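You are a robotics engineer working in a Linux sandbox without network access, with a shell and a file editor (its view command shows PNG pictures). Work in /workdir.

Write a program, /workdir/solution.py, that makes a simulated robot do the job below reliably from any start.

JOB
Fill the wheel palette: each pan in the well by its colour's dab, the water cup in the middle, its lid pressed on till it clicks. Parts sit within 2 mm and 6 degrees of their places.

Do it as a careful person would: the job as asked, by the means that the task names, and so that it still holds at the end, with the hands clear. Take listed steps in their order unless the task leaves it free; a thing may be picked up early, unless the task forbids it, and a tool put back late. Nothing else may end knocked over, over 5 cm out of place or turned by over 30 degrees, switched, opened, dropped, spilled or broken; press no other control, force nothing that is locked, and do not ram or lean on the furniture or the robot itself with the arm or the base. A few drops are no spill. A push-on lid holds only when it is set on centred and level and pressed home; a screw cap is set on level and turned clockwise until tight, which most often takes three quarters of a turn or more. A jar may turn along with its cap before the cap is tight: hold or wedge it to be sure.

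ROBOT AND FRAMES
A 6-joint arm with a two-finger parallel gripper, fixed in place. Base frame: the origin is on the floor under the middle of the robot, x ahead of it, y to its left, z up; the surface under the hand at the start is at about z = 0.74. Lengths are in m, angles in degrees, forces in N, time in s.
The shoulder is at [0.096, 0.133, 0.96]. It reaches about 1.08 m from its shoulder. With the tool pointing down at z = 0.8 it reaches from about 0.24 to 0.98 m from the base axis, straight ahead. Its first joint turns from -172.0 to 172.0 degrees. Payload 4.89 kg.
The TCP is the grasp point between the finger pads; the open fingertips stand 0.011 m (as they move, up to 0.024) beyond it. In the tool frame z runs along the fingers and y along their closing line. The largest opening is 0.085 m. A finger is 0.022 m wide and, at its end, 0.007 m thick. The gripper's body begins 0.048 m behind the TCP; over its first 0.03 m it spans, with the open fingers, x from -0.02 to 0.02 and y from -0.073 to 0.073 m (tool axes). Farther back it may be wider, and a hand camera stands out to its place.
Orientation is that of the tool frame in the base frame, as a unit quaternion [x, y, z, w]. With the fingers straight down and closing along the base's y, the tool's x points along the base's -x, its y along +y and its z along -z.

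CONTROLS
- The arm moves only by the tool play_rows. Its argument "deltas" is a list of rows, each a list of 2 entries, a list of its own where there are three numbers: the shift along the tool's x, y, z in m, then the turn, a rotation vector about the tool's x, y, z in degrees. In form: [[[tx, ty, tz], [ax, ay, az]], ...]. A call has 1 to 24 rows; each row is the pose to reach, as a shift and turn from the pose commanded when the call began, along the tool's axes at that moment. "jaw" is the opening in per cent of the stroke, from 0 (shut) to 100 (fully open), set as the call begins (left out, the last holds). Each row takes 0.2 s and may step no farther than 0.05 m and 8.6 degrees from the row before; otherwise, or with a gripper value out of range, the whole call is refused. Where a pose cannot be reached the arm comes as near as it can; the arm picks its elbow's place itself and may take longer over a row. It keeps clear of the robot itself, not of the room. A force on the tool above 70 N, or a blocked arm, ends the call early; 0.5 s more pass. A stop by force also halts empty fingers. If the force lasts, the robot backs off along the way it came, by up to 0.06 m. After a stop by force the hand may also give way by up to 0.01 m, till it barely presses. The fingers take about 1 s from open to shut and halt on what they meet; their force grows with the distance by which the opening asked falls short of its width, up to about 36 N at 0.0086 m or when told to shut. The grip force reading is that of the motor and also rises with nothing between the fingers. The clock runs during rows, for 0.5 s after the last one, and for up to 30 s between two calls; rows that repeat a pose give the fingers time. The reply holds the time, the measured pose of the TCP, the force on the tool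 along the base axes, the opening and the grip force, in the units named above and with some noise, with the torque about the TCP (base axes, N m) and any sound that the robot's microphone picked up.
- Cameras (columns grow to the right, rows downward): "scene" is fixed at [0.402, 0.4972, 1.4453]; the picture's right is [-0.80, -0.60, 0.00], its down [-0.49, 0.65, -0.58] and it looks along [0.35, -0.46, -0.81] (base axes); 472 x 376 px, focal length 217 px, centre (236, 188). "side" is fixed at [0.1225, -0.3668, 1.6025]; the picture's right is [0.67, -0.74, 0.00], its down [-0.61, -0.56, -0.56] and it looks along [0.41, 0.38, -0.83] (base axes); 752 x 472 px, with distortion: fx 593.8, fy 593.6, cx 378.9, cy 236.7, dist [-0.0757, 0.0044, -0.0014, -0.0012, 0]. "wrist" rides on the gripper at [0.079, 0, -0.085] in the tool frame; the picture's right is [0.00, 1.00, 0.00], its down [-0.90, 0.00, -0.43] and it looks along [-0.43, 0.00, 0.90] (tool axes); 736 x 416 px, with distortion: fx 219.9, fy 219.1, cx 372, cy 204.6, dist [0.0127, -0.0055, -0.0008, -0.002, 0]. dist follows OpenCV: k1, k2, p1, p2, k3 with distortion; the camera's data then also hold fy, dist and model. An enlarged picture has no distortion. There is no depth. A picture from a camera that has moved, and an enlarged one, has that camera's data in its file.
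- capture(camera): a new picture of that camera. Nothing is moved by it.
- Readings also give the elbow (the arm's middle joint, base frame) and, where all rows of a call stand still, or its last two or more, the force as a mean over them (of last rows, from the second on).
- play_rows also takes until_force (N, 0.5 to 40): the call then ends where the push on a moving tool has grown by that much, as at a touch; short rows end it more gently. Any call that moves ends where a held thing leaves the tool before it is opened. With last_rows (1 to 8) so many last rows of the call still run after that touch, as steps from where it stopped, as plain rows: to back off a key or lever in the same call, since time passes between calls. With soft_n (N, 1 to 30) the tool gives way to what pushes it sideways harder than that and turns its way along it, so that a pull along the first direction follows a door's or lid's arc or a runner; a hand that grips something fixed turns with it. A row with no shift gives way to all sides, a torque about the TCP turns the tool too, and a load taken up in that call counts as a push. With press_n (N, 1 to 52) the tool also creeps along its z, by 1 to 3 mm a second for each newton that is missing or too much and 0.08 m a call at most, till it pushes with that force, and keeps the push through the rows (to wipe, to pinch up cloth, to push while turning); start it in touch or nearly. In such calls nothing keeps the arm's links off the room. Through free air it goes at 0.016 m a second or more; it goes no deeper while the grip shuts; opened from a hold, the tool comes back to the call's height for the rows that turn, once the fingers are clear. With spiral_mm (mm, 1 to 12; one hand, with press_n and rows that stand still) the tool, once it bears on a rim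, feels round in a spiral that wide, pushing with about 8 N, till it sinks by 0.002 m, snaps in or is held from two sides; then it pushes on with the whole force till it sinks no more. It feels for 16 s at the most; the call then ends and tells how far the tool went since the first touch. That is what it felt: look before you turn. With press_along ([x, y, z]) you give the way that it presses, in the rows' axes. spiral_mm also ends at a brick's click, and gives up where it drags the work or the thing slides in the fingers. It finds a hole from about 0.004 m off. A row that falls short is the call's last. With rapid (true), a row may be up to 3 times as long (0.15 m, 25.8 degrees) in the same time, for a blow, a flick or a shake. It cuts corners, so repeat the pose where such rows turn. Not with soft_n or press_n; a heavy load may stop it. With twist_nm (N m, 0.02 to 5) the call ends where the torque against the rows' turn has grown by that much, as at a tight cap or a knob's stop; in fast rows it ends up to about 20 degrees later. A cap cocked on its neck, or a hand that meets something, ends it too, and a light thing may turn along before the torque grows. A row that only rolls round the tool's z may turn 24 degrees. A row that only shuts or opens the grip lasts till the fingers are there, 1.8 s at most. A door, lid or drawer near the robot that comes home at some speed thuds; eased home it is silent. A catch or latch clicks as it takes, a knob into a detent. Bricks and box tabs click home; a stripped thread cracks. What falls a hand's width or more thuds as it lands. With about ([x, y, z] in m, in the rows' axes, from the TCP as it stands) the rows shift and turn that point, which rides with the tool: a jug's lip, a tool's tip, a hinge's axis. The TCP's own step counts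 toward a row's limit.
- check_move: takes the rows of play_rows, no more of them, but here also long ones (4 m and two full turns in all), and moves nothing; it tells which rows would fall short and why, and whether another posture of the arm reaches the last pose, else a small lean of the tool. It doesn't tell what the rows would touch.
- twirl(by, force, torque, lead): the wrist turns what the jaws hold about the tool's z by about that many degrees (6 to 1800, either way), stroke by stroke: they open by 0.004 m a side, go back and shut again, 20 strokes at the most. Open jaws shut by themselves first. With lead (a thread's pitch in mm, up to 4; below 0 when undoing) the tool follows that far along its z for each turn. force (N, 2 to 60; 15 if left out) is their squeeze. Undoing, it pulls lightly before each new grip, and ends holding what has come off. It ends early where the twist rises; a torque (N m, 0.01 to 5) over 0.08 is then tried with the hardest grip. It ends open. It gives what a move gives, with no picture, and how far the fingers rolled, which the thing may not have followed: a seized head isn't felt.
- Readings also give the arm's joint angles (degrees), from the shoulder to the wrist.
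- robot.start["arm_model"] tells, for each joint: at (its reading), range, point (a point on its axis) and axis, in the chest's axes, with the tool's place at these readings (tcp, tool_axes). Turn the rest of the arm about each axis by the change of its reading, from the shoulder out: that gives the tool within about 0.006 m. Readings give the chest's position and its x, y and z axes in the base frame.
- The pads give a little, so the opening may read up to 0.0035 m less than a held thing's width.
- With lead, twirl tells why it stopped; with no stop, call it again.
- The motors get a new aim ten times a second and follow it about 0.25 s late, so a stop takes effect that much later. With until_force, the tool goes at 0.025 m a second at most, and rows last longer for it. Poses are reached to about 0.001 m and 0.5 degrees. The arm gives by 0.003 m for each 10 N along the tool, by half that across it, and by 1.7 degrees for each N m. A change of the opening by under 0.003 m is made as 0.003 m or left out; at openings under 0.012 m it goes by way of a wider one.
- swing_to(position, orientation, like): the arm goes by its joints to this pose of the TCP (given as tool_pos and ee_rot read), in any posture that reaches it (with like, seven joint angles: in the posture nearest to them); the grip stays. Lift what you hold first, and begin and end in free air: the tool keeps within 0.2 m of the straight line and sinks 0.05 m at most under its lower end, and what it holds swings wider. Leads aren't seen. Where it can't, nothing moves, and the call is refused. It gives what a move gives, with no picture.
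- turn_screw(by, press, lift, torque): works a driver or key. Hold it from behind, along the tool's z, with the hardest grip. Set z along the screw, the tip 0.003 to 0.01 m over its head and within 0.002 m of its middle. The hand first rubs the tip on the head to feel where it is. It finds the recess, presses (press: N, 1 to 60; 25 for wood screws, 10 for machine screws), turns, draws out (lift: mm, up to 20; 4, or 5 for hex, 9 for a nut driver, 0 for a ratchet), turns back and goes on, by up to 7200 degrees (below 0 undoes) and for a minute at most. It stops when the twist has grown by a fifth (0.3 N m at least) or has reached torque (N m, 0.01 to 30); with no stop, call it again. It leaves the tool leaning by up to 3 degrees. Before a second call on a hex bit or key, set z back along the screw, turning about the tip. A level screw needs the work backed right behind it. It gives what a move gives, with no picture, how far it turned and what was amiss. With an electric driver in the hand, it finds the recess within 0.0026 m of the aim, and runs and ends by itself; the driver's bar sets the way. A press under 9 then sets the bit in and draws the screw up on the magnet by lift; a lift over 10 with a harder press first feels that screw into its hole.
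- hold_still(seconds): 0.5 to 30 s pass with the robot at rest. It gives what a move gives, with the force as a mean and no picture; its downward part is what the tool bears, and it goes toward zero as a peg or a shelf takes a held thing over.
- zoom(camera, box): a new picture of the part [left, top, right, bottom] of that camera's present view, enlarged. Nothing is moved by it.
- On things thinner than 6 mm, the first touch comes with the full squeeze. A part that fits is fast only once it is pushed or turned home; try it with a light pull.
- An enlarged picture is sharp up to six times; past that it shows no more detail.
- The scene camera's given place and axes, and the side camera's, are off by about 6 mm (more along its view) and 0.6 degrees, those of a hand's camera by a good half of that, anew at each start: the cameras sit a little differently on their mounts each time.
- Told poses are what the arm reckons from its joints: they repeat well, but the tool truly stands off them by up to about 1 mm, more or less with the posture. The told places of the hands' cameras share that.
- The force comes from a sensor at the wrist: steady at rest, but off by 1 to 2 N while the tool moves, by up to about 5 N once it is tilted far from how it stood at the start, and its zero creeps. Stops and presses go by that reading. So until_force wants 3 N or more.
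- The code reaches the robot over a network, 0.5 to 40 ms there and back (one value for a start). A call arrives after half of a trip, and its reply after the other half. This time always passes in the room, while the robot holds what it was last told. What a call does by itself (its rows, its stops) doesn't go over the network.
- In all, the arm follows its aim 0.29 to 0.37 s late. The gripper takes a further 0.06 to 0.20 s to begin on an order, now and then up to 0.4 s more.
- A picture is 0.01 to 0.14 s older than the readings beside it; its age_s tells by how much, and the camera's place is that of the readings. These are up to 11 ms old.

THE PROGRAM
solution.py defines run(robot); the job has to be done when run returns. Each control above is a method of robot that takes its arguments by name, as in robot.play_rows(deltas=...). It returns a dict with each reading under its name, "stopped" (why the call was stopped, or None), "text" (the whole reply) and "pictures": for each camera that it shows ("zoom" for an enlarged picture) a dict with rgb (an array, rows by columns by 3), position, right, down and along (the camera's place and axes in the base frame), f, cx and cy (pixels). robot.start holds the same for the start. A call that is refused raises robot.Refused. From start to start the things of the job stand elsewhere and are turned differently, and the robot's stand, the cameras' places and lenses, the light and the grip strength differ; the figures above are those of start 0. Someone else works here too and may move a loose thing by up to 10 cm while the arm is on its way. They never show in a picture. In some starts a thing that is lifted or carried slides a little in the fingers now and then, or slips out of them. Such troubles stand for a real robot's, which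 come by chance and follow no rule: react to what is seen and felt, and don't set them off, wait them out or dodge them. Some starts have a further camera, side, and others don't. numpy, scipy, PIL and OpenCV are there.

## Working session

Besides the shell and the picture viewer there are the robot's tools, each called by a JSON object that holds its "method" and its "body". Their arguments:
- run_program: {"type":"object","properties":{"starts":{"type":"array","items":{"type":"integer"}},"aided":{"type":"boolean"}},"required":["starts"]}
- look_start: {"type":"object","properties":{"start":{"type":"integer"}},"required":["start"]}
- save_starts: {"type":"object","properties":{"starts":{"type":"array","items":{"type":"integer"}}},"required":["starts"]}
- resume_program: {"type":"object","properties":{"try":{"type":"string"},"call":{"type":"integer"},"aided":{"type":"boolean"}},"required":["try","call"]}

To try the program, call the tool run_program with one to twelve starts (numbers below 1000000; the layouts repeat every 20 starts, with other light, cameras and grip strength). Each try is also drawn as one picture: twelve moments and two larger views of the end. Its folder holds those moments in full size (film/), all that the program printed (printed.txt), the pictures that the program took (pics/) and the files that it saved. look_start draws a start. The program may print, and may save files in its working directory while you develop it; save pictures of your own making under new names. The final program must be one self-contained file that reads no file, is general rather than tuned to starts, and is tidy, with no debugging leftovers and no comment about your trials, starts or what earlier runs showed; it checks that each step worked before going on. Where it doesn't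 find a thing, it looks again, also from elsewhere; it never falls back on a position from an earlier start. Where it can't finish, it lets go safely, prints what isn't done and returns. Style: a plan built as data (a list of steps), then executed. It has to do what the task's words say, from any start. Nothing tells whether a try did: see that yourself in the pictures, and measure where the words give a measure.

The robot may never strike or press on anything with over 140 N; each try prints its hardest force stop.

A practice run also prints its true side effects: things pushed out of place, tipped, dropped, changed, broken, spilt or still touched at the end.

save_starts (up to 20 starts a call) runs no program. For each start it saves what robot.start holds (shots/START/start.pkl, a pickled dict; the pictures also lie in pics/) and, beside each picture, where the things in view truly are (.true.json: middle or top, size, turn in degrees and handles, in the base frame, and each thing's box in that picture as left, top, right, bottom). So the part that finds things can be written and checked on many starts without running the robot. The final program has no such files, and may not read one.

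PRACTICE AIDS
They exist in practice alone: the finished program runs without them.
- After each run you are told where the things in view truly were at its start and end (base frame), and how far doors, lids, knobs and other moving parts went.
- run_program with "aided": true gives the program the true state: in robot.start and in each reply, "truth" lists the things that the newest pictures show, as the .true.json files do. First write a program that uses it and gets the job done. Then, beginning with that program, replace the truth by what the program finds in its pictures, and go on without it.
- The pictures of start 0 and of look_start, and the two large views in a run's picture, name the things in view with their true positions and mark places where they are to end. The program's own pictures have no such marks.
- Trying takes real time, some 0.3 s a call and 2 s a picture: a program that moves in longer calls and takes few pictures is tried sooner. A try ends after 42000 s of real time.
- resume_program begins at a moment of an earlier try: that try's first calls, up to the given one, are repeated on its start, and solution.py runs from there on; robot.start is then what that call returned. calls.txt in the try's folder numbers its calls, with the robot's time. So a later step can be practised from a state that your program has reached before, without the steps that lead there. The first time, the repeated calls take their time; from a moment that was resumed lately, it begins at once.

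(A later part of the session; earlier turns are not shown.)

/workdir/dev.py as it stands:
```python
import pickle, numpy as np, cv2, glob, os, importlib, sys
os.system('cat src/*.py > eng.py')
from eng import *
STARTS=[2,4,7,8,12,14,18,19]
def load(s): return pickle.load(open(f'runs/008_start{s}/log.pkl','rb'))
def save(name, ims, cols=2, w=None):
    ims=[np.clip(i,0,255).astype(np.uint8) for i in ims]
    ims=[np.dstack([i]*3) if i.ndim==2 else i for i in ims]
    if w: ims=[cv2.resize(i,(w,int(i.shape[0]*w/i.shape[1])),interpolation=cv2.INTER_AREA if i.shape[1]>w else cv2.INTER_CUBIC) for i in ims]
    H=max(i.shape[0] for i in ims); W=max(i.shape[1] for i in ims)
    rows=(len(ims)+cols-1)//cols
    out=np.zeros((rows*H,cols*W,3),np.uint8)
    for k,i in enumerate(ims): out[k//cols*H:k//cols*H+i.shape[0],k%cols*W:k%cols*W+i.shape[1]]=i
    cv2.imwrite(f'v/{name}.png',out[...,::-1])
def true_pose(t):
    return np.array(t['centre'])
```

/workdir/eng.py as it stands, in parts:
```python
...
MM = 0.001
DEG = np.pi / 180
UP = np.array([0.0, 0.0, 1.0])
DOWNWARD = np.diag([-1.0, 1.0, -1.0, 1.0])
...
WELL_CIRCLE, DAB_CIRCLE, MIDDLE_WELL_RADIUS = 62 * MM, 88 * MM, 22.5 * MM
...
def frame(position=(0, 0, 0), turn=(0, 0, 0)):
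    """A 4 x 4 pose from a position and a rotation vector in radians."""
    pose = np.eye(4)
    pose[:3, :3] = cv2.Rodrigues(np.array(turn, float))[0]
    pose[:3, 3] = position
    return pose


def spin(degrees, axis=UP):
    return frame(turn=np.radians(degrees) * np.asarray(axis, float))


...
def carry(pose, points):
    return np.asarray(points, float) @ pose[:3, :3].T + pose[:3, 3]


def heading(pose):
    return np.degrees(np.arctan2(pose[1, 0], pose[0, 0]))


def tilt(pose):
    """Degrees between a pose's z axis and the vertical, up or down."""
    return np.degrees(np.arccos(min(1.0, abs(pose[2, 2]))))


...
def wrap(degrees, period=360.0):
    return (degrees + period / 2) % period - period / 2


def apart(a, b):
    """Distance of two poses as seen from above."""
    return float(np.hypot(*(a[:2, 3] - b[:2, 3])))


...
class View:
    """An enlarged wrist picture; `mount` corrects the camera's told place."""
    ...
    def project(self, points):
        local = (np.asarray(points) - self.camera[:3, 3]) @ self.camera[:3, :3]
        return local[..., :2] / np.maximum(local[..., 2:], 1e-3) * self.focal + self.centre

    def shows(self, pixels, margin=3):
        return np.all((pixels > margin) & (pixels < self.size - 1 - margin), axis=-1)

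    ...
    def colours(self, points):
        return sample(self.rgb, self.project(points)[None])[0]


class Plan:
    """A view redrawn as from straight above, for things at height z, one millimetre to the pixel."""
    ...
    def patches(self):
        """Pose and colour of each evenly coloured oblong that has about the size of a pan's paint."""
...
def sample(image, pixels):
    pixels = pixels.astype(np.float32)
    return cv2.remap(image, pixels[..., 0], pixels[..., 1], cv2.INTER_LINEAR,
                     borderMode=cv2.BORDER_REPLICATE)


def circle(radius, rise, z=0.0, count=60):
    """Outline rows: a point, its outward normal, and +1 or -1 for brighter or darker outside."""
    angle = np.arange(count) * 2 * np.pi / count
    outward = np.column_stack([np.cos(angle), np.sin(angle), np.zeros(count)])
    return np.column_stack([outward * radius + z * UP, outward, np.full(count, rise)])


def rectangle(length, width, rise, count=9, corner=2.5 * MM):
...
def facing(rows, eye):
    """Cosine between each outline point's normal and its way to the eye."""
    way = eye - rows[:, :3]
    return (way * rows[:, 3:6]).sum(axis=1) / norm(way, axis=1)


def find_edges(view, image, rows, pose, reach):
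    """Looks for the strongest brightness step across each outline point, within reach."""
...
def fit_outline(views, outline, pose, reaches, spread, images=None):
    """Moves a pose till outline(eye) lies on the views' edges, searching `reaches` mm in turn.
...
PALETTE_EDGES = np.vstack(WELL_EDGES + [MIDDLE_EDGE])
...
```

View /workdir/v/a.png

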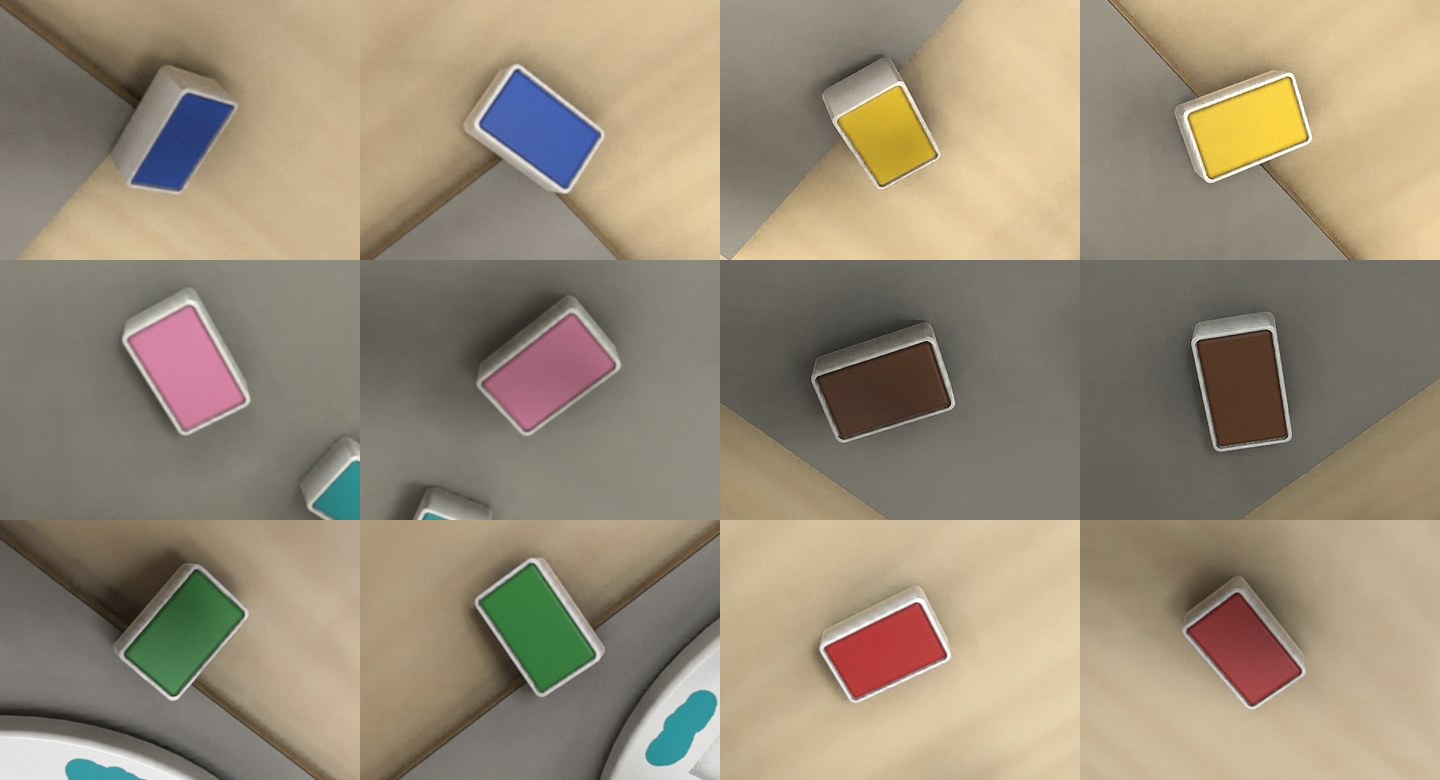

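```bash
cd /workdir; cat > t5.py <<'EOF'
from dev import *
np.set_printoptions(suppress=True,linewidth=200,precision=2)
cal=pickle.load(open('cal.pkl','rb'))
rng=np.random.default_rng(0)
INNER=rectangle(29*MM,18*MM,1); OUTER=rectangle(31*MM,20*MM,-1)
PAINT=rectangle(28.5*MM,17.5*MM,1)
def both(e): return np.vstack([INNER,OUTER[facing(OUTER,e)<-.05]])
def near(e): return np.vstack([INNER[facing(INNER,e)>-.15],OUTER[facing(OUTER,e)<-.05]])
res={}
for s in STARTS:
    L=load(s); m,p=cal[s]; T=L['cal0']['truth']; T=L['survey1']['truth']
    for n in T:
        if 'pan' not in n: continue
        V=[View(L[f'{n}/{i}']['pic'],m) for i in (0,1)]
        t=T[n]
        g=frame(np.r_[t['centre'][:2]+rng.normal(0,.002,2),.756])@spin(t['yaw']+rng.normal(0,5))
        cols=[np.median(v.colours(carry(g,rectangle(.012,.006,0)[:,:3])),axis=0) for v in V]
        ims=[np.minimum(150*norm(np.log(v.rgb+20)-np.log(c+20),axis=2),90).astype(np.float32) for v,c in zip(V,cols)]
        best=max((fit_outline(V,lambda e:PAINT,g@frame((0,0,dz))@spin(a,ax),(6,4,3,2,1,1),(8,8,8,20,20,15),ims) for dz,a,ax in [(0,0,UP)]),key=lambda r:r[1])
        for nm,o in (('inner',lambda e:INNER),('both',both),('near',near)):
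            q,sh=fit_outline(V,o,best[0],(1,.6,.4),(3,3,3,10,10,5))
            flat=t['tilt']==0 and t['foot_top_z'][0]==.748
            if flat: res.setdefault(nm,[]).append([s,(q[2,3]-p[2,3])*1000,tilt(q),sh,*((q[:2,3]-t['centre'][:2])*1000),best[1]])
            if nm=='both' and (not flat or sh<.7): print(s,n[:6],t['tilt'],round(tilt(q),1),round(best[1],2),round(sh,2),(q[:3,3]-q[:3,2]*.006-t['centre'])*1000)
for nm,r in res.items():
    r=np.array(r); print(nm,r.mean(0)[1:],r.std(0)[1:],r.min(0)[1:],r.max(0)[1:])
    print('   ',[(s,round(r[r[:,0]==s,1].mean(),2),round(r[r[:,0]==s,1].std(),2)) for s in STARTS])
EOF
python3 t5.py | sed 's/np.float64//g'
```

```text
2 orange 0 0.6 0.55 0.6 [ 0.3   0.24 -0.23]
2 green  20 20.0 0.82 0.81 [ 0.4   0.37 -1.24]
2 blue w 18 17.3 0.43 0.81 [-0.42 -0.55 -1.68]
4 red wa 0 0.8 0.6 0.68 [-0.05 -0.54  0.88]
4 teal w 0 4.9 0.62 0.68 [-0.5  -1.2   0.48]
7 yellow 23 22.9 0.88 0.91 [-0.61  0.12  2.46]
8 yellow 25 25.0 0.92 1.0 [-0.28 -0.11  1.43]
8 blue w 20 20.3 0.6 0.95 [-0.06  0.42  0.56]
12 orange 0 0.6 0.75 0.99 [0.45 0.27 0.87]
12 blue w 31 31.7 0.88 0.99 [0.21 0.95 0.61]
14 red wa 0 0.6 0.82 0.99 [-0.17  0.36 -0.35]
19 red wa 0 0.5 0.73 1.0 [0.28 0.37 0.53]
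19 blue w 25 24.9 0.53 1.0 [ 0.09  0.67 -0.39]
inner [-0.05  1.16  0.92 -0.31  0.15  0.72] [0.48 0.63 0.1  0.47 0.52 0.11] [-0.99  0.2   0.58 -1.29 -1.46  0.52] [0.88 2.99 1.   0.55 0.72 1.  ]
    [(2, (0.54), (0.22)), (4, (0.27), (0.44)), (7, (0.36), (0.16)), (8, (0.02), (0.27)), (12, (-0.66), (0.21)), (14, (-0.18), (0.23)), (18, (-0.6), (0.27)), (19, (-0.11), (0.12))]
both [-0.07  0.61  0.92 -0.3   0.12  0.72] [0.44 0.63 0.1  0.46 0.51 0.11] [-0.94  0.1   0.6  -1.22 -1.47  0.52] [0.79 4.9  1.   0.53 0.72 1.  ]
    [(2, (0.44), (0.22)), (4, (0.33), (0.39)), (7, (0.18), (0.17)), (8, (-0.1), (0.28)), (12, (-0.55), (0.19)), (14, (-0.1), (0.23)), (18, (-0.64), (0.18)), (19, (-0.1), (0.15))]
near [-0.12  0.41  0.94 -0.31  0.1   0.72] [0.46 0.24 0.1  0.47 0.52 0.11] [-1.12  0.01  0.6  -1.23 -1.47  0.52] [0.82 1.09 1.   0.5  0.71 1.  ]
    [(2, (0.35), (0.24)), (4, (0.38), (0.42)), (7, (0.06), (0.19)), (8, (-0.23), (0.28)), (12, (-0.52), (0.22)), (14, (-0.06), (0.22)), (18, (-0.76), (0.2)), (19, (-0.18), (0.19))]
```

```bash
cd /workdir; cat > t6.py <<'EOF'
from dev import *
np.set_printoptions(suppress=True,linewidth=200,precision=2)
cal=pickle.load(open('cal.pkl','rb'))
for s in STARTS:
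    L=load(s); m,p=cal[s]
    V=[View(L[f'cal{i}']['pic'],m) for i in range(5)]
    E=[]
    for v in V:
        q,sh=fit_outline([v],lambda e:PALETTE_EDGES,p,(.7,.5),(3,3,3,2,2,2))
        E.append(find_edges(v,v.white,PALETTE_EDGES,q,.4*MM)[:3])
    F=[v.focal for v in V]; C=[v.centre.copy() for v in V]
    def mis(x):
        P=p@frame(x[6:9]*MM,x[9:12]*DEG); out=[]
        for v,(pts,px,ac),f,c in zip(V,E,F,C):
            v.camera=v.told@m@frame(x[:3]*MM,x[3:6]*DEG); v.focal=f*(1+x[12]/100); v.centre=c+x[13:15]
            u=v.project(carry(P,pts)); d=(u-v.centre)/v.focal
            u=v.centre+v.focal*d*(1+x[15]/100*(d**2).sum(1,keepdims=True))*[1,1+x[16]/100]
            out.append(((u-px)*ac).sum(1))
        return np.concatenate(out)
    for nm,free in (('base',[0,1,2,3,4,5,6,7,8,11]),('tilt',list(range(12))),('+f',list(range(13))),('+c',list(range(15))),('all',list(range(17)))):
        def g(y):
            x=np.zeros(17); x[free]=y; return mis(x)
        r=least_squares(g,np.zeros(len(free)),loss='soft_l1',f_scale=.3)
        x=np.zeros(17); x[free]=r.x
        print(s,nm.ljust(5),round(np.sqrt(np.mean(r.fun**2)),3),x)
EOF
python3 t6.py | sed 's/np.float64//g' | head -25
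```

```text
2 base  0.23 [-0.21  0.18 -0.38 -0.    0.09 -0.14 -0.02  0.01  0.47  0.    0.    0.17  0.    0.    0.    0.    0.  ]
2 tilt  0.213 [-0.41 -0.55  0.14 -0.11  0.09  0.1  -0.01 -0.01 -0.25  0.29 -0.09 -0.03  0.    0.    0.    0.    0.  ]
2 +f    0.212 [-0.39 -0.52  0.54 -0.1   0.08  0.11 -0.01 -0.01 -0.29  0.3  -0.08 -0.06 -0.18  0.    0.    0.    0.  ]
2 +c    0.211 [-0.41 -0.48 -0.38 -0.25  0.08  0.14 -0.01 -0.01 -0.4   0.31 -0.09 -0.07  0.24 -0.03  1.15  0.    0.  ]
2 all   0.211 [-0.38 -0.78  0.13 -0.26  0.06  0.19 -0.01 -0.01 -0.56  0.33 -0.09 -0.13  0.08 -0.05  0.83 -0.14  0.05]
4 base  0.341 [-0.08 -0.17  0.09 -0.03  0.02  0.01 -0.    0.   -0.07  0.    0.    0.01  0.    0.    0.    0.    0.  ]
4 tilt  0.34 [ 0.06  0.02 -0.23 -0.03  0.   -0.12 -0.01  0.01  0.3  -0.13 -0.02  0.12  0.    0.    0.    0.    0.  ]
4 +f    0.34 [ 0.02 -0.02 -0.72 -0.04  0.02 -0.15 -0.01  0.01  0.37 -0.14 -0.03  0.15  0.22  0.    0.    0.    0.  ]
4 +c    0.326 [-0.84 -0.04 -1.3  -0.23 -0.03 -0.14 -0.02  0.01  0.3  -0.11 -0.06  0.19  0.45 -1.91  1.22  0.    0.  ]
4 all   0.325 [-0.85 -1.09  0.24 -0.17 -0.06  0.01 -0.02  0.   -0.15 -0.05 -0.07  0.04 -0.06 -1.97 -0.59 -0.22  0.2 ]
7 base  0.21 [ 0.04 -0.2   0.25 -0.02 -0.03  0.09 -0.    0.01 -0.3   0.    0.   -0.1   0.    0.    0.    0.    0.  ]
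7 tilt  0.209 [ 0.08  0.05  0.14  0.03 -0.03  0.04  0.    0.01 -0.14 -0.06  0.05 -0.05  0.    0.    0.    0.    0.  ]
7 +f    0.207 [ 0.14  0.08  0.99  0.05 -0.05  0.08  0.01  0.01 -0.24 -0.05  0.06 -0.1  -0.38  0.    0.    0.    0.  ]
7 +c    0.203 [-0.09  0.13 -0.22 -0.18 -0.06  0.07  0.01  0.01 -0.29 -0.05  0.06 -0.08  0.13 -0.48  1.6   0.    0.  ]
7 all   0.201 [-0.13 -0.39  0.33 -0.08 -0.06  0.08  0.01  0.01 -0.3  -0.04  0.04 -0.09 -0.12 -0.52  0.14  0.08  0.14]
8 base  0.163 [ 0.1  -0.1   0.16 -0.   -0.04  0.06 -0.    0.   -0.2   0.    0.   -0.07  0.    0.    0.    0.    0.  ]
8 tilt  0.163 [ 0.08 -0.2   0.27 -0.01 -0.04  0.11 -0.   -0.   -0.33  0.04 -0.01 -0.11  0.    0.    0.    0.    0.  ]
8 +f    0.16 [ 0.14 -0.13  1.14  0.01 -0.06  0.14  0.   -0.   -0.41  0.05  0.01 -0.15 -0.39  0.    0.    0.    0.  ]
8 +c    0.159 [ 0.27 -0.12  0.4  -0.09 -0.05  0.17  0.   -0.   -0.51  0.05  0.   -0.18 -0.05  0.32  0.81  0.    0.  ]
8 all   0.158 [ 0.33 -0.55  1.28 -0.13 -0.09  0.29  0.   -0.   -0.89  0.1  -0.   -0.31 -0.26  0.32  0.6  -0.31  0.05]
12 base  0.209 [ 0.05  0.07  0.02  0.02 -0.01  0.01 -0.    0.   -0.    0.    0.   -0.01  0.    0.    0.    0.    0.  ]
12 tilt  0.208 [ 0.04  0.19  0.07  0.06 -0.02  0.02  0.01  0.   -0.04  0.01  0.05 -0.02  0.    0.    0.    0.    0.  ]
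12 +f    0.208 [ 0.05  0.19  0.12  0.06 -0.02  0.02  0.01  0.   -0.04  0.01  0.05 -0.02 -0.02  0.    0.    0.    0.  ]
12 +c    0.208 [ 0.08  0.17  0.76  0.17 -0.01  0.01  0.01  0.    0.01  0.    0.05 -0.02 -0.31  0.08 -0.8   0.    0.  ]
12 all   0.207 [ 0.11  0.47  0.49  0.11 -0.02  0.01  0.01  0.    0.01  0.    0.06 -0.02 -0.18  0.09  0.06 -0.07 -0.08]
```

```bash
cd /workdir; cat > t7.py <<'EOF'
from dev import *
np.set_printoptions(suppress=True,linewidth=200,precision=2)
cal=pickle.load(open('cal.pkl','rb'))
INNER=rectangle(29*MM,18*MM,1); OUTER=rectangle(31*MM,20*MM,-1)
def near(e): return np.vstack([INNER[facing(INNER,e)>-.15],OUTER[facing(OUTER,e)<-.05]])
for s in (2,4,18,19):
    L=load(s); m,p=cal[s]; T=L['survey1']['truth']
    print(s,[L[f'cal{i}']['pic']['age_s'] for i in range(5)])
    for n in T:
        t=T[n]
        if 'pan' not in n or not (t['tilt']==0 and t['foot_top_z'][0]==.748): continue
        V=[View(L[f'{n}/{i}']['pic'],m) for i in (0,1)]
        g=frame(np.r_[t['centre'][:2],p[2,3]])@spin(t['yaw'])
        q=[fit_outline([v],near,g,(1.5,1,.6,.4),(3,3,.01,.01,.01,5)) for v in V]
        y=[round(heading(L[f'{n}/{i}']['tool']@DOWNWARD)) for i in (0,1)]
        print('  ',n[:6],t['centre'][:2],y,(q[0][0][:2,3]-q[1][0][:2,3])*1000*np.sign(y[0]),round((heading(q[0][0])-heading(q[1][0]))*np.sign(y[0]),2),[L[f'{n}/{i}']['pic']['age_s'] for i in (0,1)])
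EOF
python3 t7.py | sed 's/np.float64//g'
```

```text
2 [0.111, 0.107, 0.102, 0.122, 0.118]
   red wa [0.564, 0.135] [40, -40] [0.38 0.07] 0.07 [0.106, 0.102]
   orange [0.534, -0.254] [-40, 40] [0.86 0.11] -0.07 [0.094, 0.123]
   yellow [0.661, 0.252] [-40, 40] [0.31 0.3 ] 0.08 [0.112, 0.118]
   teal w [0.653, 0.2] [-40, 40] [0.66 0.27] 0.01 [0.108, 0.114]
   purple [0.601, -0.218] [40, -40] [0.56 0.39] 0.04 [0.119, 0.125]
   pink w [0.574, 0.219] [40, -40] [0.58 0.38] -0.03 [0.11, 0.116]
   brown  [0.727, 0.11] [-40, 40] [0.66 0.17] 0.01 [0.115, 0.1]
4 [0.083, 0.098, 0.1, 0.081, 0.106]
   red wa [0.676, 0.161] [40, -40] [-0.94  0.2 ] 0.08 [0.077, 0.078]
   orange [0.764, -0.308] [40, -40] [-0.96  0.23] 0.12 [0.087, 0.102]
   yellow [0.864, 0.278] [40, -40] [-0.88  0.34] -0.03 [0.087, 0.078]
   green  [0.696, -0.173] [40, -40] [-0.88 -0.28] 0.11 [0.078, 0.092]
   teal w [0.846, 0.199] [-40, 40] [-0.74 -0.1 ] 0.07 [0.103, 0.095]
   blue w [0.724, 0.241] [-40, 40] [-0.84  0.35] -0.11 [0.08, 0.095]
   purple [0.724, -0.229] [40, -40] [-1.04  0.13] 0.04 [0.077, 0.102]
   pink w [0.693, 0.201] [40, -40] [-0.88 -0.09] -0.09 [0.087, 0.078]
   brown  [0.856, 0.149] [-40, 40] [-0.57  0.25] 0.21 [0.093, 0.085]
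18 [0.045, 0.051, 0.047, 0.043, 0.029]
   red wa [0.696, 0.109] [-40, 40] [-0.11 -0.57] -0.12 [0.04, 0.035]
   orange [0.77, -0.332] [-40, 40] [ 0.07 -0.54] -0.09 [0.03, 0.025]
   yellow [0.856, 0.219] [-40, 40] [-0.24 -0.41] 0.07 [0.041, 0.037]
   green  [0.686, -0.182] [40, -40] [-0.32 -0.56] 0.13 [0.049, 0.044]
   teal w [0.822, 0.159] [-40, 40] [-0.02 -0.57] 0.03 [0.023, 0.042]
   blue w [0.689, 0.265] [40, -40] [ 0.27 -0.27] -0.01 [0.033, 0.052]
   purple [0.681, -0.231] [40, -40] [-0.08 -0.35] 0.07 [0.055, 0.026]
   pink w [0.724, 0.181] [40, -40] [-0.25 -0.45] -0.01 [0.049, 0.044]
   brown  [0.88, 0.113] [40, -40] [-0.27 -0.6 ] 0.01 [0.055, 0.026]
19 [0.12, 0.122, 0.125, 0.117, 0.12]
   orange [0.599, -0.216] [-40, 40] [ 0.05 -0.18] -0.01 [0.141, 0.142]
   yellow [0.664, 0.385] [40, -40] [ 0.12 -0.02] -0.04 [0.134, 0.135]
   green  [0.574, -0.069] [40, -40] [-0.39 -0.14] -0.1 [0.143, 0.11]
   teal w [0.644, 0.281] [-40, 40] [-0.07 -0.15] -0.02 [0.114, 0.125]
   purple [0.574, -0.129] [40, -40] [-0.13  0.02] -0.04 [0.138, 0.114]
   pink w [0.574, 0.281] [40, -40] [ 0.28 -0.36] -0.06 [0.121, 0.122]
   brown  [0.644, 0.221] [40, -40] [ 0.   -0.05] 0.09 [0.116, 0.14]
```

```bash
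cd /workdir; python3 -c "
from dev import *
L=pickle.load(open('runs/005_start0/log.pkl','rb')); print([(k,round(v['pictures']['zoom']['f']),v['tool_pos']) for k,v in L.items() if isinstance(v,dict) and 'pictures' in v])
ks=[k for k in L if any(w in k for w in ('hover','low','lidin','lidafter','cupafter'))]
print(ks)
save('a',[L[k]['pictures']['zoom']['rgb'] for k in ks],3,w=560)
" | cut -c1-1500
```

```text
[('brownpre', 1315, [0.593, 0.1715, 0.82]), ('browngrip', 1315, [0.5938, 0.1708, 0.7772]), ('brownhover', 767, [0.6356, 0.0659, 0.8252]), ('brownlow', 1095, [0.635, 0.0655, 0.7943]), ('brownin', 1096, [0.6352, 0.0654, 0.7855]), ('brownafter', 1315, [0.6346, 0.0653, 0.8301]), ('tealpre', 1315, [0.5931, 0.2309, 0.8208]), ('tealgrip', 1315, [0.5928, 0.2302, 0.7766]), ('tealhover', 767, [0.53, 0.0048, 0.8259]), ('teallow', 1096, [0.5296, 0.0061, 0.7966]), ('tealin', 1096, [0.5298, 0.0028, 0.7859]), ('tealafter', 1315, [0.5287, 0.0038, 0.8312]), ('cupgrip', 659, [0.64, -0.1253, 0.7876]), ('cuphover', 549, [0.5876, 0.0264, 0.8175]), ('cupafter', 876, [0.588, 0.0261, 0.8597]), ('lidgrip', 658, [0.6359, -0.2939, 0.7727]), ('lidhover', 549, [0.588, 0.0253, 0.85]), ('lidin', 659, [0.5903, 0.0251, 0.7804]), ('lidafter', 877, [0.589, 0.027, 0.8258])]
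['brownhover', 'brownlow', 'tealhover', 'teallow', 'cuphover', 'cupafter', 'lidhover', 'lidin', 'lidafter']
```

View /workdir/v/a.png

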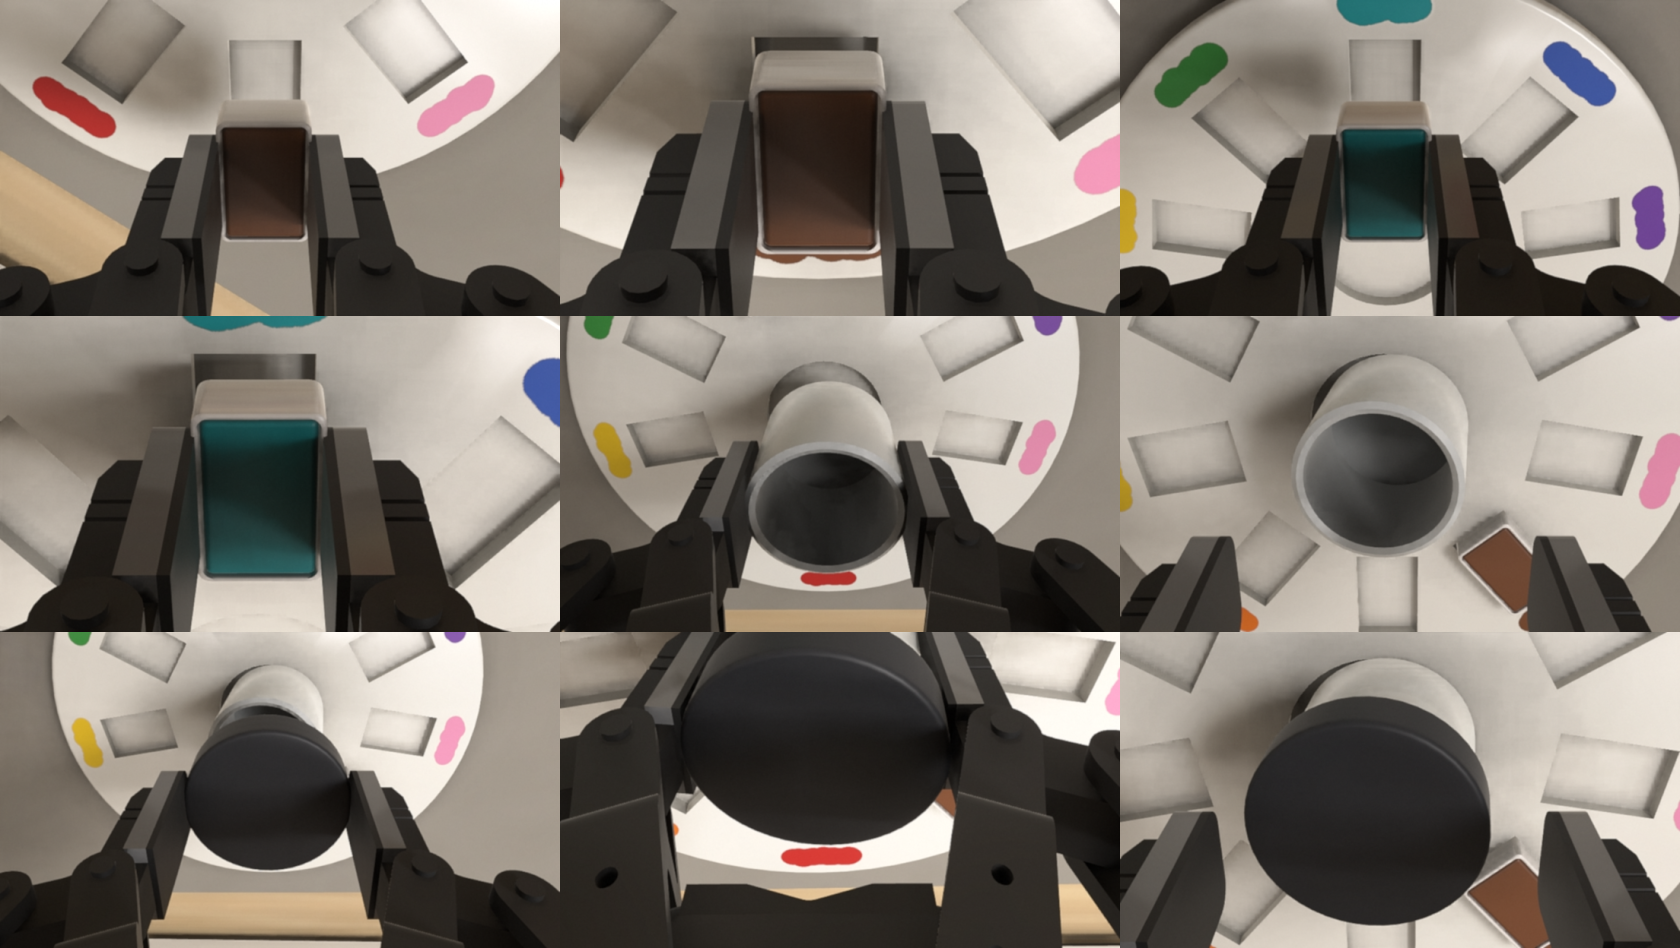

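```bash
cd /workdir; cat > t8.py <<'EOF'
from dev import *
np.set_printoptions(suppress=True,linewidth=200,precision=2)
cal=pickle.load(open('cal.pkl','rb'))
names='red brown pink purple blue teal green yellow orange'.split()
def feat(c,white,cast):
    l=(c/cast/white)**2.2
    a,b=l[0]-(l[1]+l[2])/2,(l[1]-l[2])*.866
    return np.array([np.degrees(np.arctan2(b,a)),np.log(np.ptp(l))])
def rim(v,pose,cast):
    r=rectangle(29*MM,18*MM,1)
    pts=r[:,None,:3]+r[:,None,3:6]*np.linspace(-2.5,3,12)[None,:,None]*MM
    w=(sample(v.rgb,v.project(carry(pose,pts)))/cast).min(axis=2)
    return w.max(axis=1), w
R={k:{n:[] for n in names} for k in('dab','survey','close')}; ratio=[]; fal=[]
for s in STARTS:
    L=load(s); m,p=cal[s]; T=L['survey1']['truth']
    V=[View(L[f'cal{i}']['pic'],m) for i in range(5)]
    W=[np.median(v.colours(carry(p,circle(35*MM,0)[:,:3])),axis=0) for v in V]
    cast=np.median([w/w.mean() for w in W],axis=0)
    D={}
    for k,n in enumerate(names):
        pt=carry(p@spin(40*k),[[DAB_CIRCLE,y*MM,0] for y in (-4,0,4)])
        c=np.median([np.median(v.colours(pt),axis=0)/w.mean() for v,w in zip(V,W) if v.shows(v.project(pt)).all()],axis=0)
        D[n]=feat(c,1,cast); R['dab'][n].append(D[n])
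    for key in L:
        if key.startswith(('cal','over')): continue
        v=View(L[key]['pic'],m)
        for pose,c in Plan(v,.758).patches():
            n=min((n for n in T if 'pan' in n),key=lambda n:np.hypot(*(pose[:2,3]-T[n]['centre'][:2])))
            w,_=rim(v,pose,cast); q=np.percentile(w,20)/(c/cast).min()
            if norm(pose[:2,3]-T[n]['centre'][:2])>.015:
                if apart(pose,p)>.1: fal.append(q)
                continue
            ratio.append(q)
            f=feat(c,np.median(w),cast)-D[n.split()[0]]; f[0]=wrap(f[0])
            R['survey' if 'survey' in key else 'close'][n.split()[0]].append(f)
    print(s,cast)
for k in R:
    for n in names:
        r=np.array(R[k][n]); print(k,n.ljust(7),len(r),r.mean(0),r.min(0),r.max(0))
print(np.sort(ratio)[:15]); print(np.sort(fal)[::-1][:25])
EOF
python3 t8.py | sed 's/np.float64//g'
```

```text
2 [1.01 1.   0.99]
4 [1.02 1.02 0.97]
7 [1.03 1.01 0.95]
8 [1.02 1.   0.98]
12 [1.03 1.01 0.96]
14 [1.01 1.02 0.96]
18 [1.01 1.02 0.97]
19 [0.99 1.01 1.  ]
dab red     8 [ 0.21 -0.45] [ 0.09 -0.51] [ 0.33 -0.38]
dab brown   8 [13.39 -1.57] [12.33 -1.67] [15.  -1.5]
dab pink    8 [-26.77  -0.39] [-28.08  -0.43] [-25.79  -0.33]
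dab purple  8 [-102.02   -0.81] [-103.5    -0.84] [-101.11   -0.75]
dab blue    8 [-127.63   -0.57] [-128.42   -0.62] [-126.85   -0.54]
dab teal    8 [-172.66   -0.94] [-173.49   -1.  ] [-172.04   -0.86]
dab green   8 [122.62  -1.35] [122.02  -1.39] [123.29  -1.32]
dab yellow  8 [42.3  -0.25] [41.61 -0.28] [42.7  -0.19]
dab orange  8 [12.91 -0.25] [11.92 -0.31] [13.72 -0.18]
survey red     9 [-0.36  0.19] [-1.52 -0.1 ] [0.17 0.5 ]
survey brown   10 [0.45 0.27] [-1.22 -0.01] [1.76 0.59]
survey pink    8 [0.46 0.33] [-0.27  0.05] [1.36 0.62]
survey purple  8 [0.19 0.27] [-0.97 -0.08] [1.4  0.55]
survey blue    8 [-0.61  0.35] [-1.43  0.02] [0.12 0.6 ]
survey teal    8 [0.48 0.68] [-0.03  0.32] [1.48 0.98]
survey green   9 [1.15 0.64] [-0.6   0.31] [2.13 0.96]
survey yellow  8 [3.06 0.79] [-0.19  0.59] [5.23 1.05]
survey orange  8 [-1.28  0.62] [-2.29  0.24] [-0.66  1.  ]
close red     21 [-0.1  -0.24] [-0.53 -0.51] [ 0.14 -0.05]
close brown   22 [ 0.9  -0.25] [-1.36 -0.5 ] [ 2.6  -0.03]
close pink    26 [ 2.54 -0.1 ] [-0.64 -0.25] [5.34 0.15]
close purple  24 [ 1.08 -0.21] [-0.58 -0.52] [2.58 0.13]
close blue    23 [-0.39 -0.12] [-1.84 -0.46] [0.87 0.18]
close teal    24 [-0.43 -0.01] [-2.15 -0.42] [1.07 0.3 ]
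close green   22 [0.3  0.11] [-0.92 -0.18] [3.19 0.37]
close yellow  22 [0.18 0.18] [-2.02 -0.09] [3.27 0.44]
close orange  16 [-1.36  0.13] [-2.09 -0.08] [-0.68  0.3 ]
[0.69 1.02 1.04 1.05 1.08 1.1  1.12 1.16 1.17 1.24 1.27 1.35 1.41 1.44 1.45]
[1.72 1.69 1.67 1.65 1.63 1.52 1.47 1.45 1.43 1.23 1.21 1.16 1.15 1.14 1.12 1.12 1.08 1.08 1.07 1.06 1.03 1.03 1.01 1.   0.99]
```

```bash
cd /workdir; python3 - <<'EOF'
import json,glob,numpy as np,pickle
for s in range(0,20):
    T={}
    for f in glob.glob(f'shots/{s}/pics/*.true.json'):
        d=json.load(open(f)); d=d if isinstance(d,list) else d.get('things',d)
        for t in d: T[t['name']]=t
    b=np.array(T['palette project board']['centre']); l=T['palette leaflet']
    if s<4: print(s,np.round(np.array(l['centre'])-b,3),l['size'],l['yaw'],l['tilt'],l['foot_top_z'],T['palette project board']['yaw'],np.round(np.array(T['wheel palette']['centre'])-b,3))
    if T['water cup']['tilt'] or T['water cup']['foot_top_z'][0]!=.748: print(s,T['water cup'])
L=pickle.load(open('runs/005_start0/log.pkl','rb'))
for k in ('brownhover','brownin','tealin','cuphover','lidin'): print(k,L[k]['wrist_force'],L[k]['moment'],L[k]['ee_rot'])
print(L['lidin'].keys()); print(L['lidin']['pictures']['zoom']['right'],L['lidin']['pictures']['zoom']['position'])
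print([ (j['range']) for j in pickle.load(open('shots/0/start.pkl','rb'))['arm_model']['joints']])
EOF
grep -h -i "snap" runs/00[567]_start0/printed.txt | cut -c1-500 | head -3
```

```text
0 [ 0.26  -0.068  0.129] [0.42, 0.193, 0.265] -91.0 0 [0.74, 1.005] -90.0 [-0.005  0.     0.01 ]
1 [0.258 0.053 0.129] [0.42, 0.193, 0.265] -85.0 0 [0.74, 1.005] -90.0 [-0.005  0.     0.01 ]
   t: 111.4 | tool_pos: [0.5892, 0.0241, 0.8108] | ee_rot: [-0.001, 1.0, 0.004, 0.004] | wrist_force: [-1.6, -4.6, 19.9] | mean force: [-1.36, -3.33, 16.45] | moment: [0.16, 0.08, 0.0] | grip_width: 0.0504 | finger_force: 31.5 | heard: snapTraceback (most recent call last):
  File "<stdin>", line 7, in <module>
KeyError: 'palette project board'
```

```bash
cd /workdir; python3 - <<'EOF'
import json,glob,numpy as np,pickle
for s in range(0,20):
    T={}
    for f in glob.glob(f'shots/{s}/pics/*.true.json'):
        d=json.load(open(f)); d=d if isinstance(d,list) else d.get('things',d)
        for t in d: T[t['name']]=t
    if 'wheel palette' not in T or 'palette leaflet' not in T: continue
    b=np.array(T['wheel palette']['centre']); l=T['palette leaflet']
    print(s,np.round(np.array(l['centre'])-b,3),l['yaw'],T['wheel palette']['yaw'],end=' | ')
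    if 'water cup' in T and (T['water cup']['tilt'] or T['water cup']['foot_top_z'][0]!=.748): print(s,T['water cup'])
print()
L=pickle.load(open('runs/005_start0/log.pkl','rb'))
for k in ('brownhover','brownin','tealin','cuphover','lidin'): print(k,L[k]['wrist_force'],L[k]['moment'],L[k]['ee_rot'])
print(L['lidin'].keys()); print(L['lidin']['pictures']['zoom']['right'],L['lidin']['pictures']['zoom']['position'])
m=pickle.load(open('shots/0/start.pkl','rb'))['arm_model']; print(str(m)[:900])
EOF
grep -h "moment" runs/005_start0/printed.txt | cut -c1-260 | sed -n 1,14p
```

```text
0 [ 0.265 -0.068  0.119] -91.0 -90.0 | 1 [0.263 0.053 0.119] -85.0 -90.0 | 9 [0.242 0.023 0.119] -89.0 -90.0 | 13 [0.245 0.033 0.119] -89.0 -90.0 | 15 [ 0.262 -0.036  0.119] -96.0 -90.0 | 16 [ 0.252 -0.057  0.119] -89.0 -90.0 | 17 [ 0.25  -0.025  0.119] -90.0 -90.0 | 
   t: 55.8 | tool_pos: [0.5298, 0.0028, 0.7859] | ee_rot: [-0.167, 0.986, 0.001, 0.0] | wrist_force: [0.7, -3.3, 0.6] | mean force: [-0.33, -0.06, 7.72] | moment: [-0.14, 0.03, 0.06] | grip_width: 0.0201 | finger_force: 32.3 | the tool went since the first tou
   t: 107.7 | tool_pos: [0.5886, 0.0255, 0.8237] | ee_rot: [-0.001, 1.0, -0.003, 0.001] | wrist_force: [0.1, -1.8, 7.5] | mean force: [-0.07, -1.25, 7.1] | moment: [-0.04, -0.04, -0.01] | grip_width: 0.0501 | finger_force: 31.3
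   t: 109.5 | tool_pos: [0.5878, 0.0252, 0.8181] | ee_rot: [-0.001, 1.0, -0.003, -0.002] | wrist_force: [0.8, 0.1, 0.7] | mean force: [-0.86, -1.61, 11.61] | moment: [-0.06, 0.04, 0.0] | grip_width: 0.0504 | finger_force: 30.8
   t: 111.4 | tool_pos: [0.5892, 0.0241, 0.8108] | ee_rot: [-0.001, 1.0, 0.004, 0.004] | wrist_force: [-1.6, -4.6, 19.9] | mean force: [-1.36, -3.33, 16.45] | moment: [0.16, 0.08, 0.0] | grip_width: 0.0504 | finger_force: 31.5 | heard: snap
   t: 113.2 | tool_pos: [0.5894, 0.0245, 0.795] | ee_rot: [-0.001, 1.0, 0.003, 0.004] | wrist_force: [-0.4, -5.2, 18.7] | mean force: [-0.74, -4.76, 20.56] | moment: [0.22, 0.06, 0.03] | grip_width: 0.0504 | finger_force: 30.8
   t: 115.0 | tool_pos: [0.5903, 0.0251, 0.7804] | ee_rot: [-0.002, 1.0, 0.007, 0.004] | wrist_force: [-3.4, -1.0, 37.8] | mean force: [-2.08, -2.86, 29.57] | moment: [0.46, 0.16, 0.02] | grip_width: 0.0507 | finger_force: 31.4Traceback (most recent call last):
  File "<stdin>", line 13, in <module>
KeyError: 'wrist_force'
```

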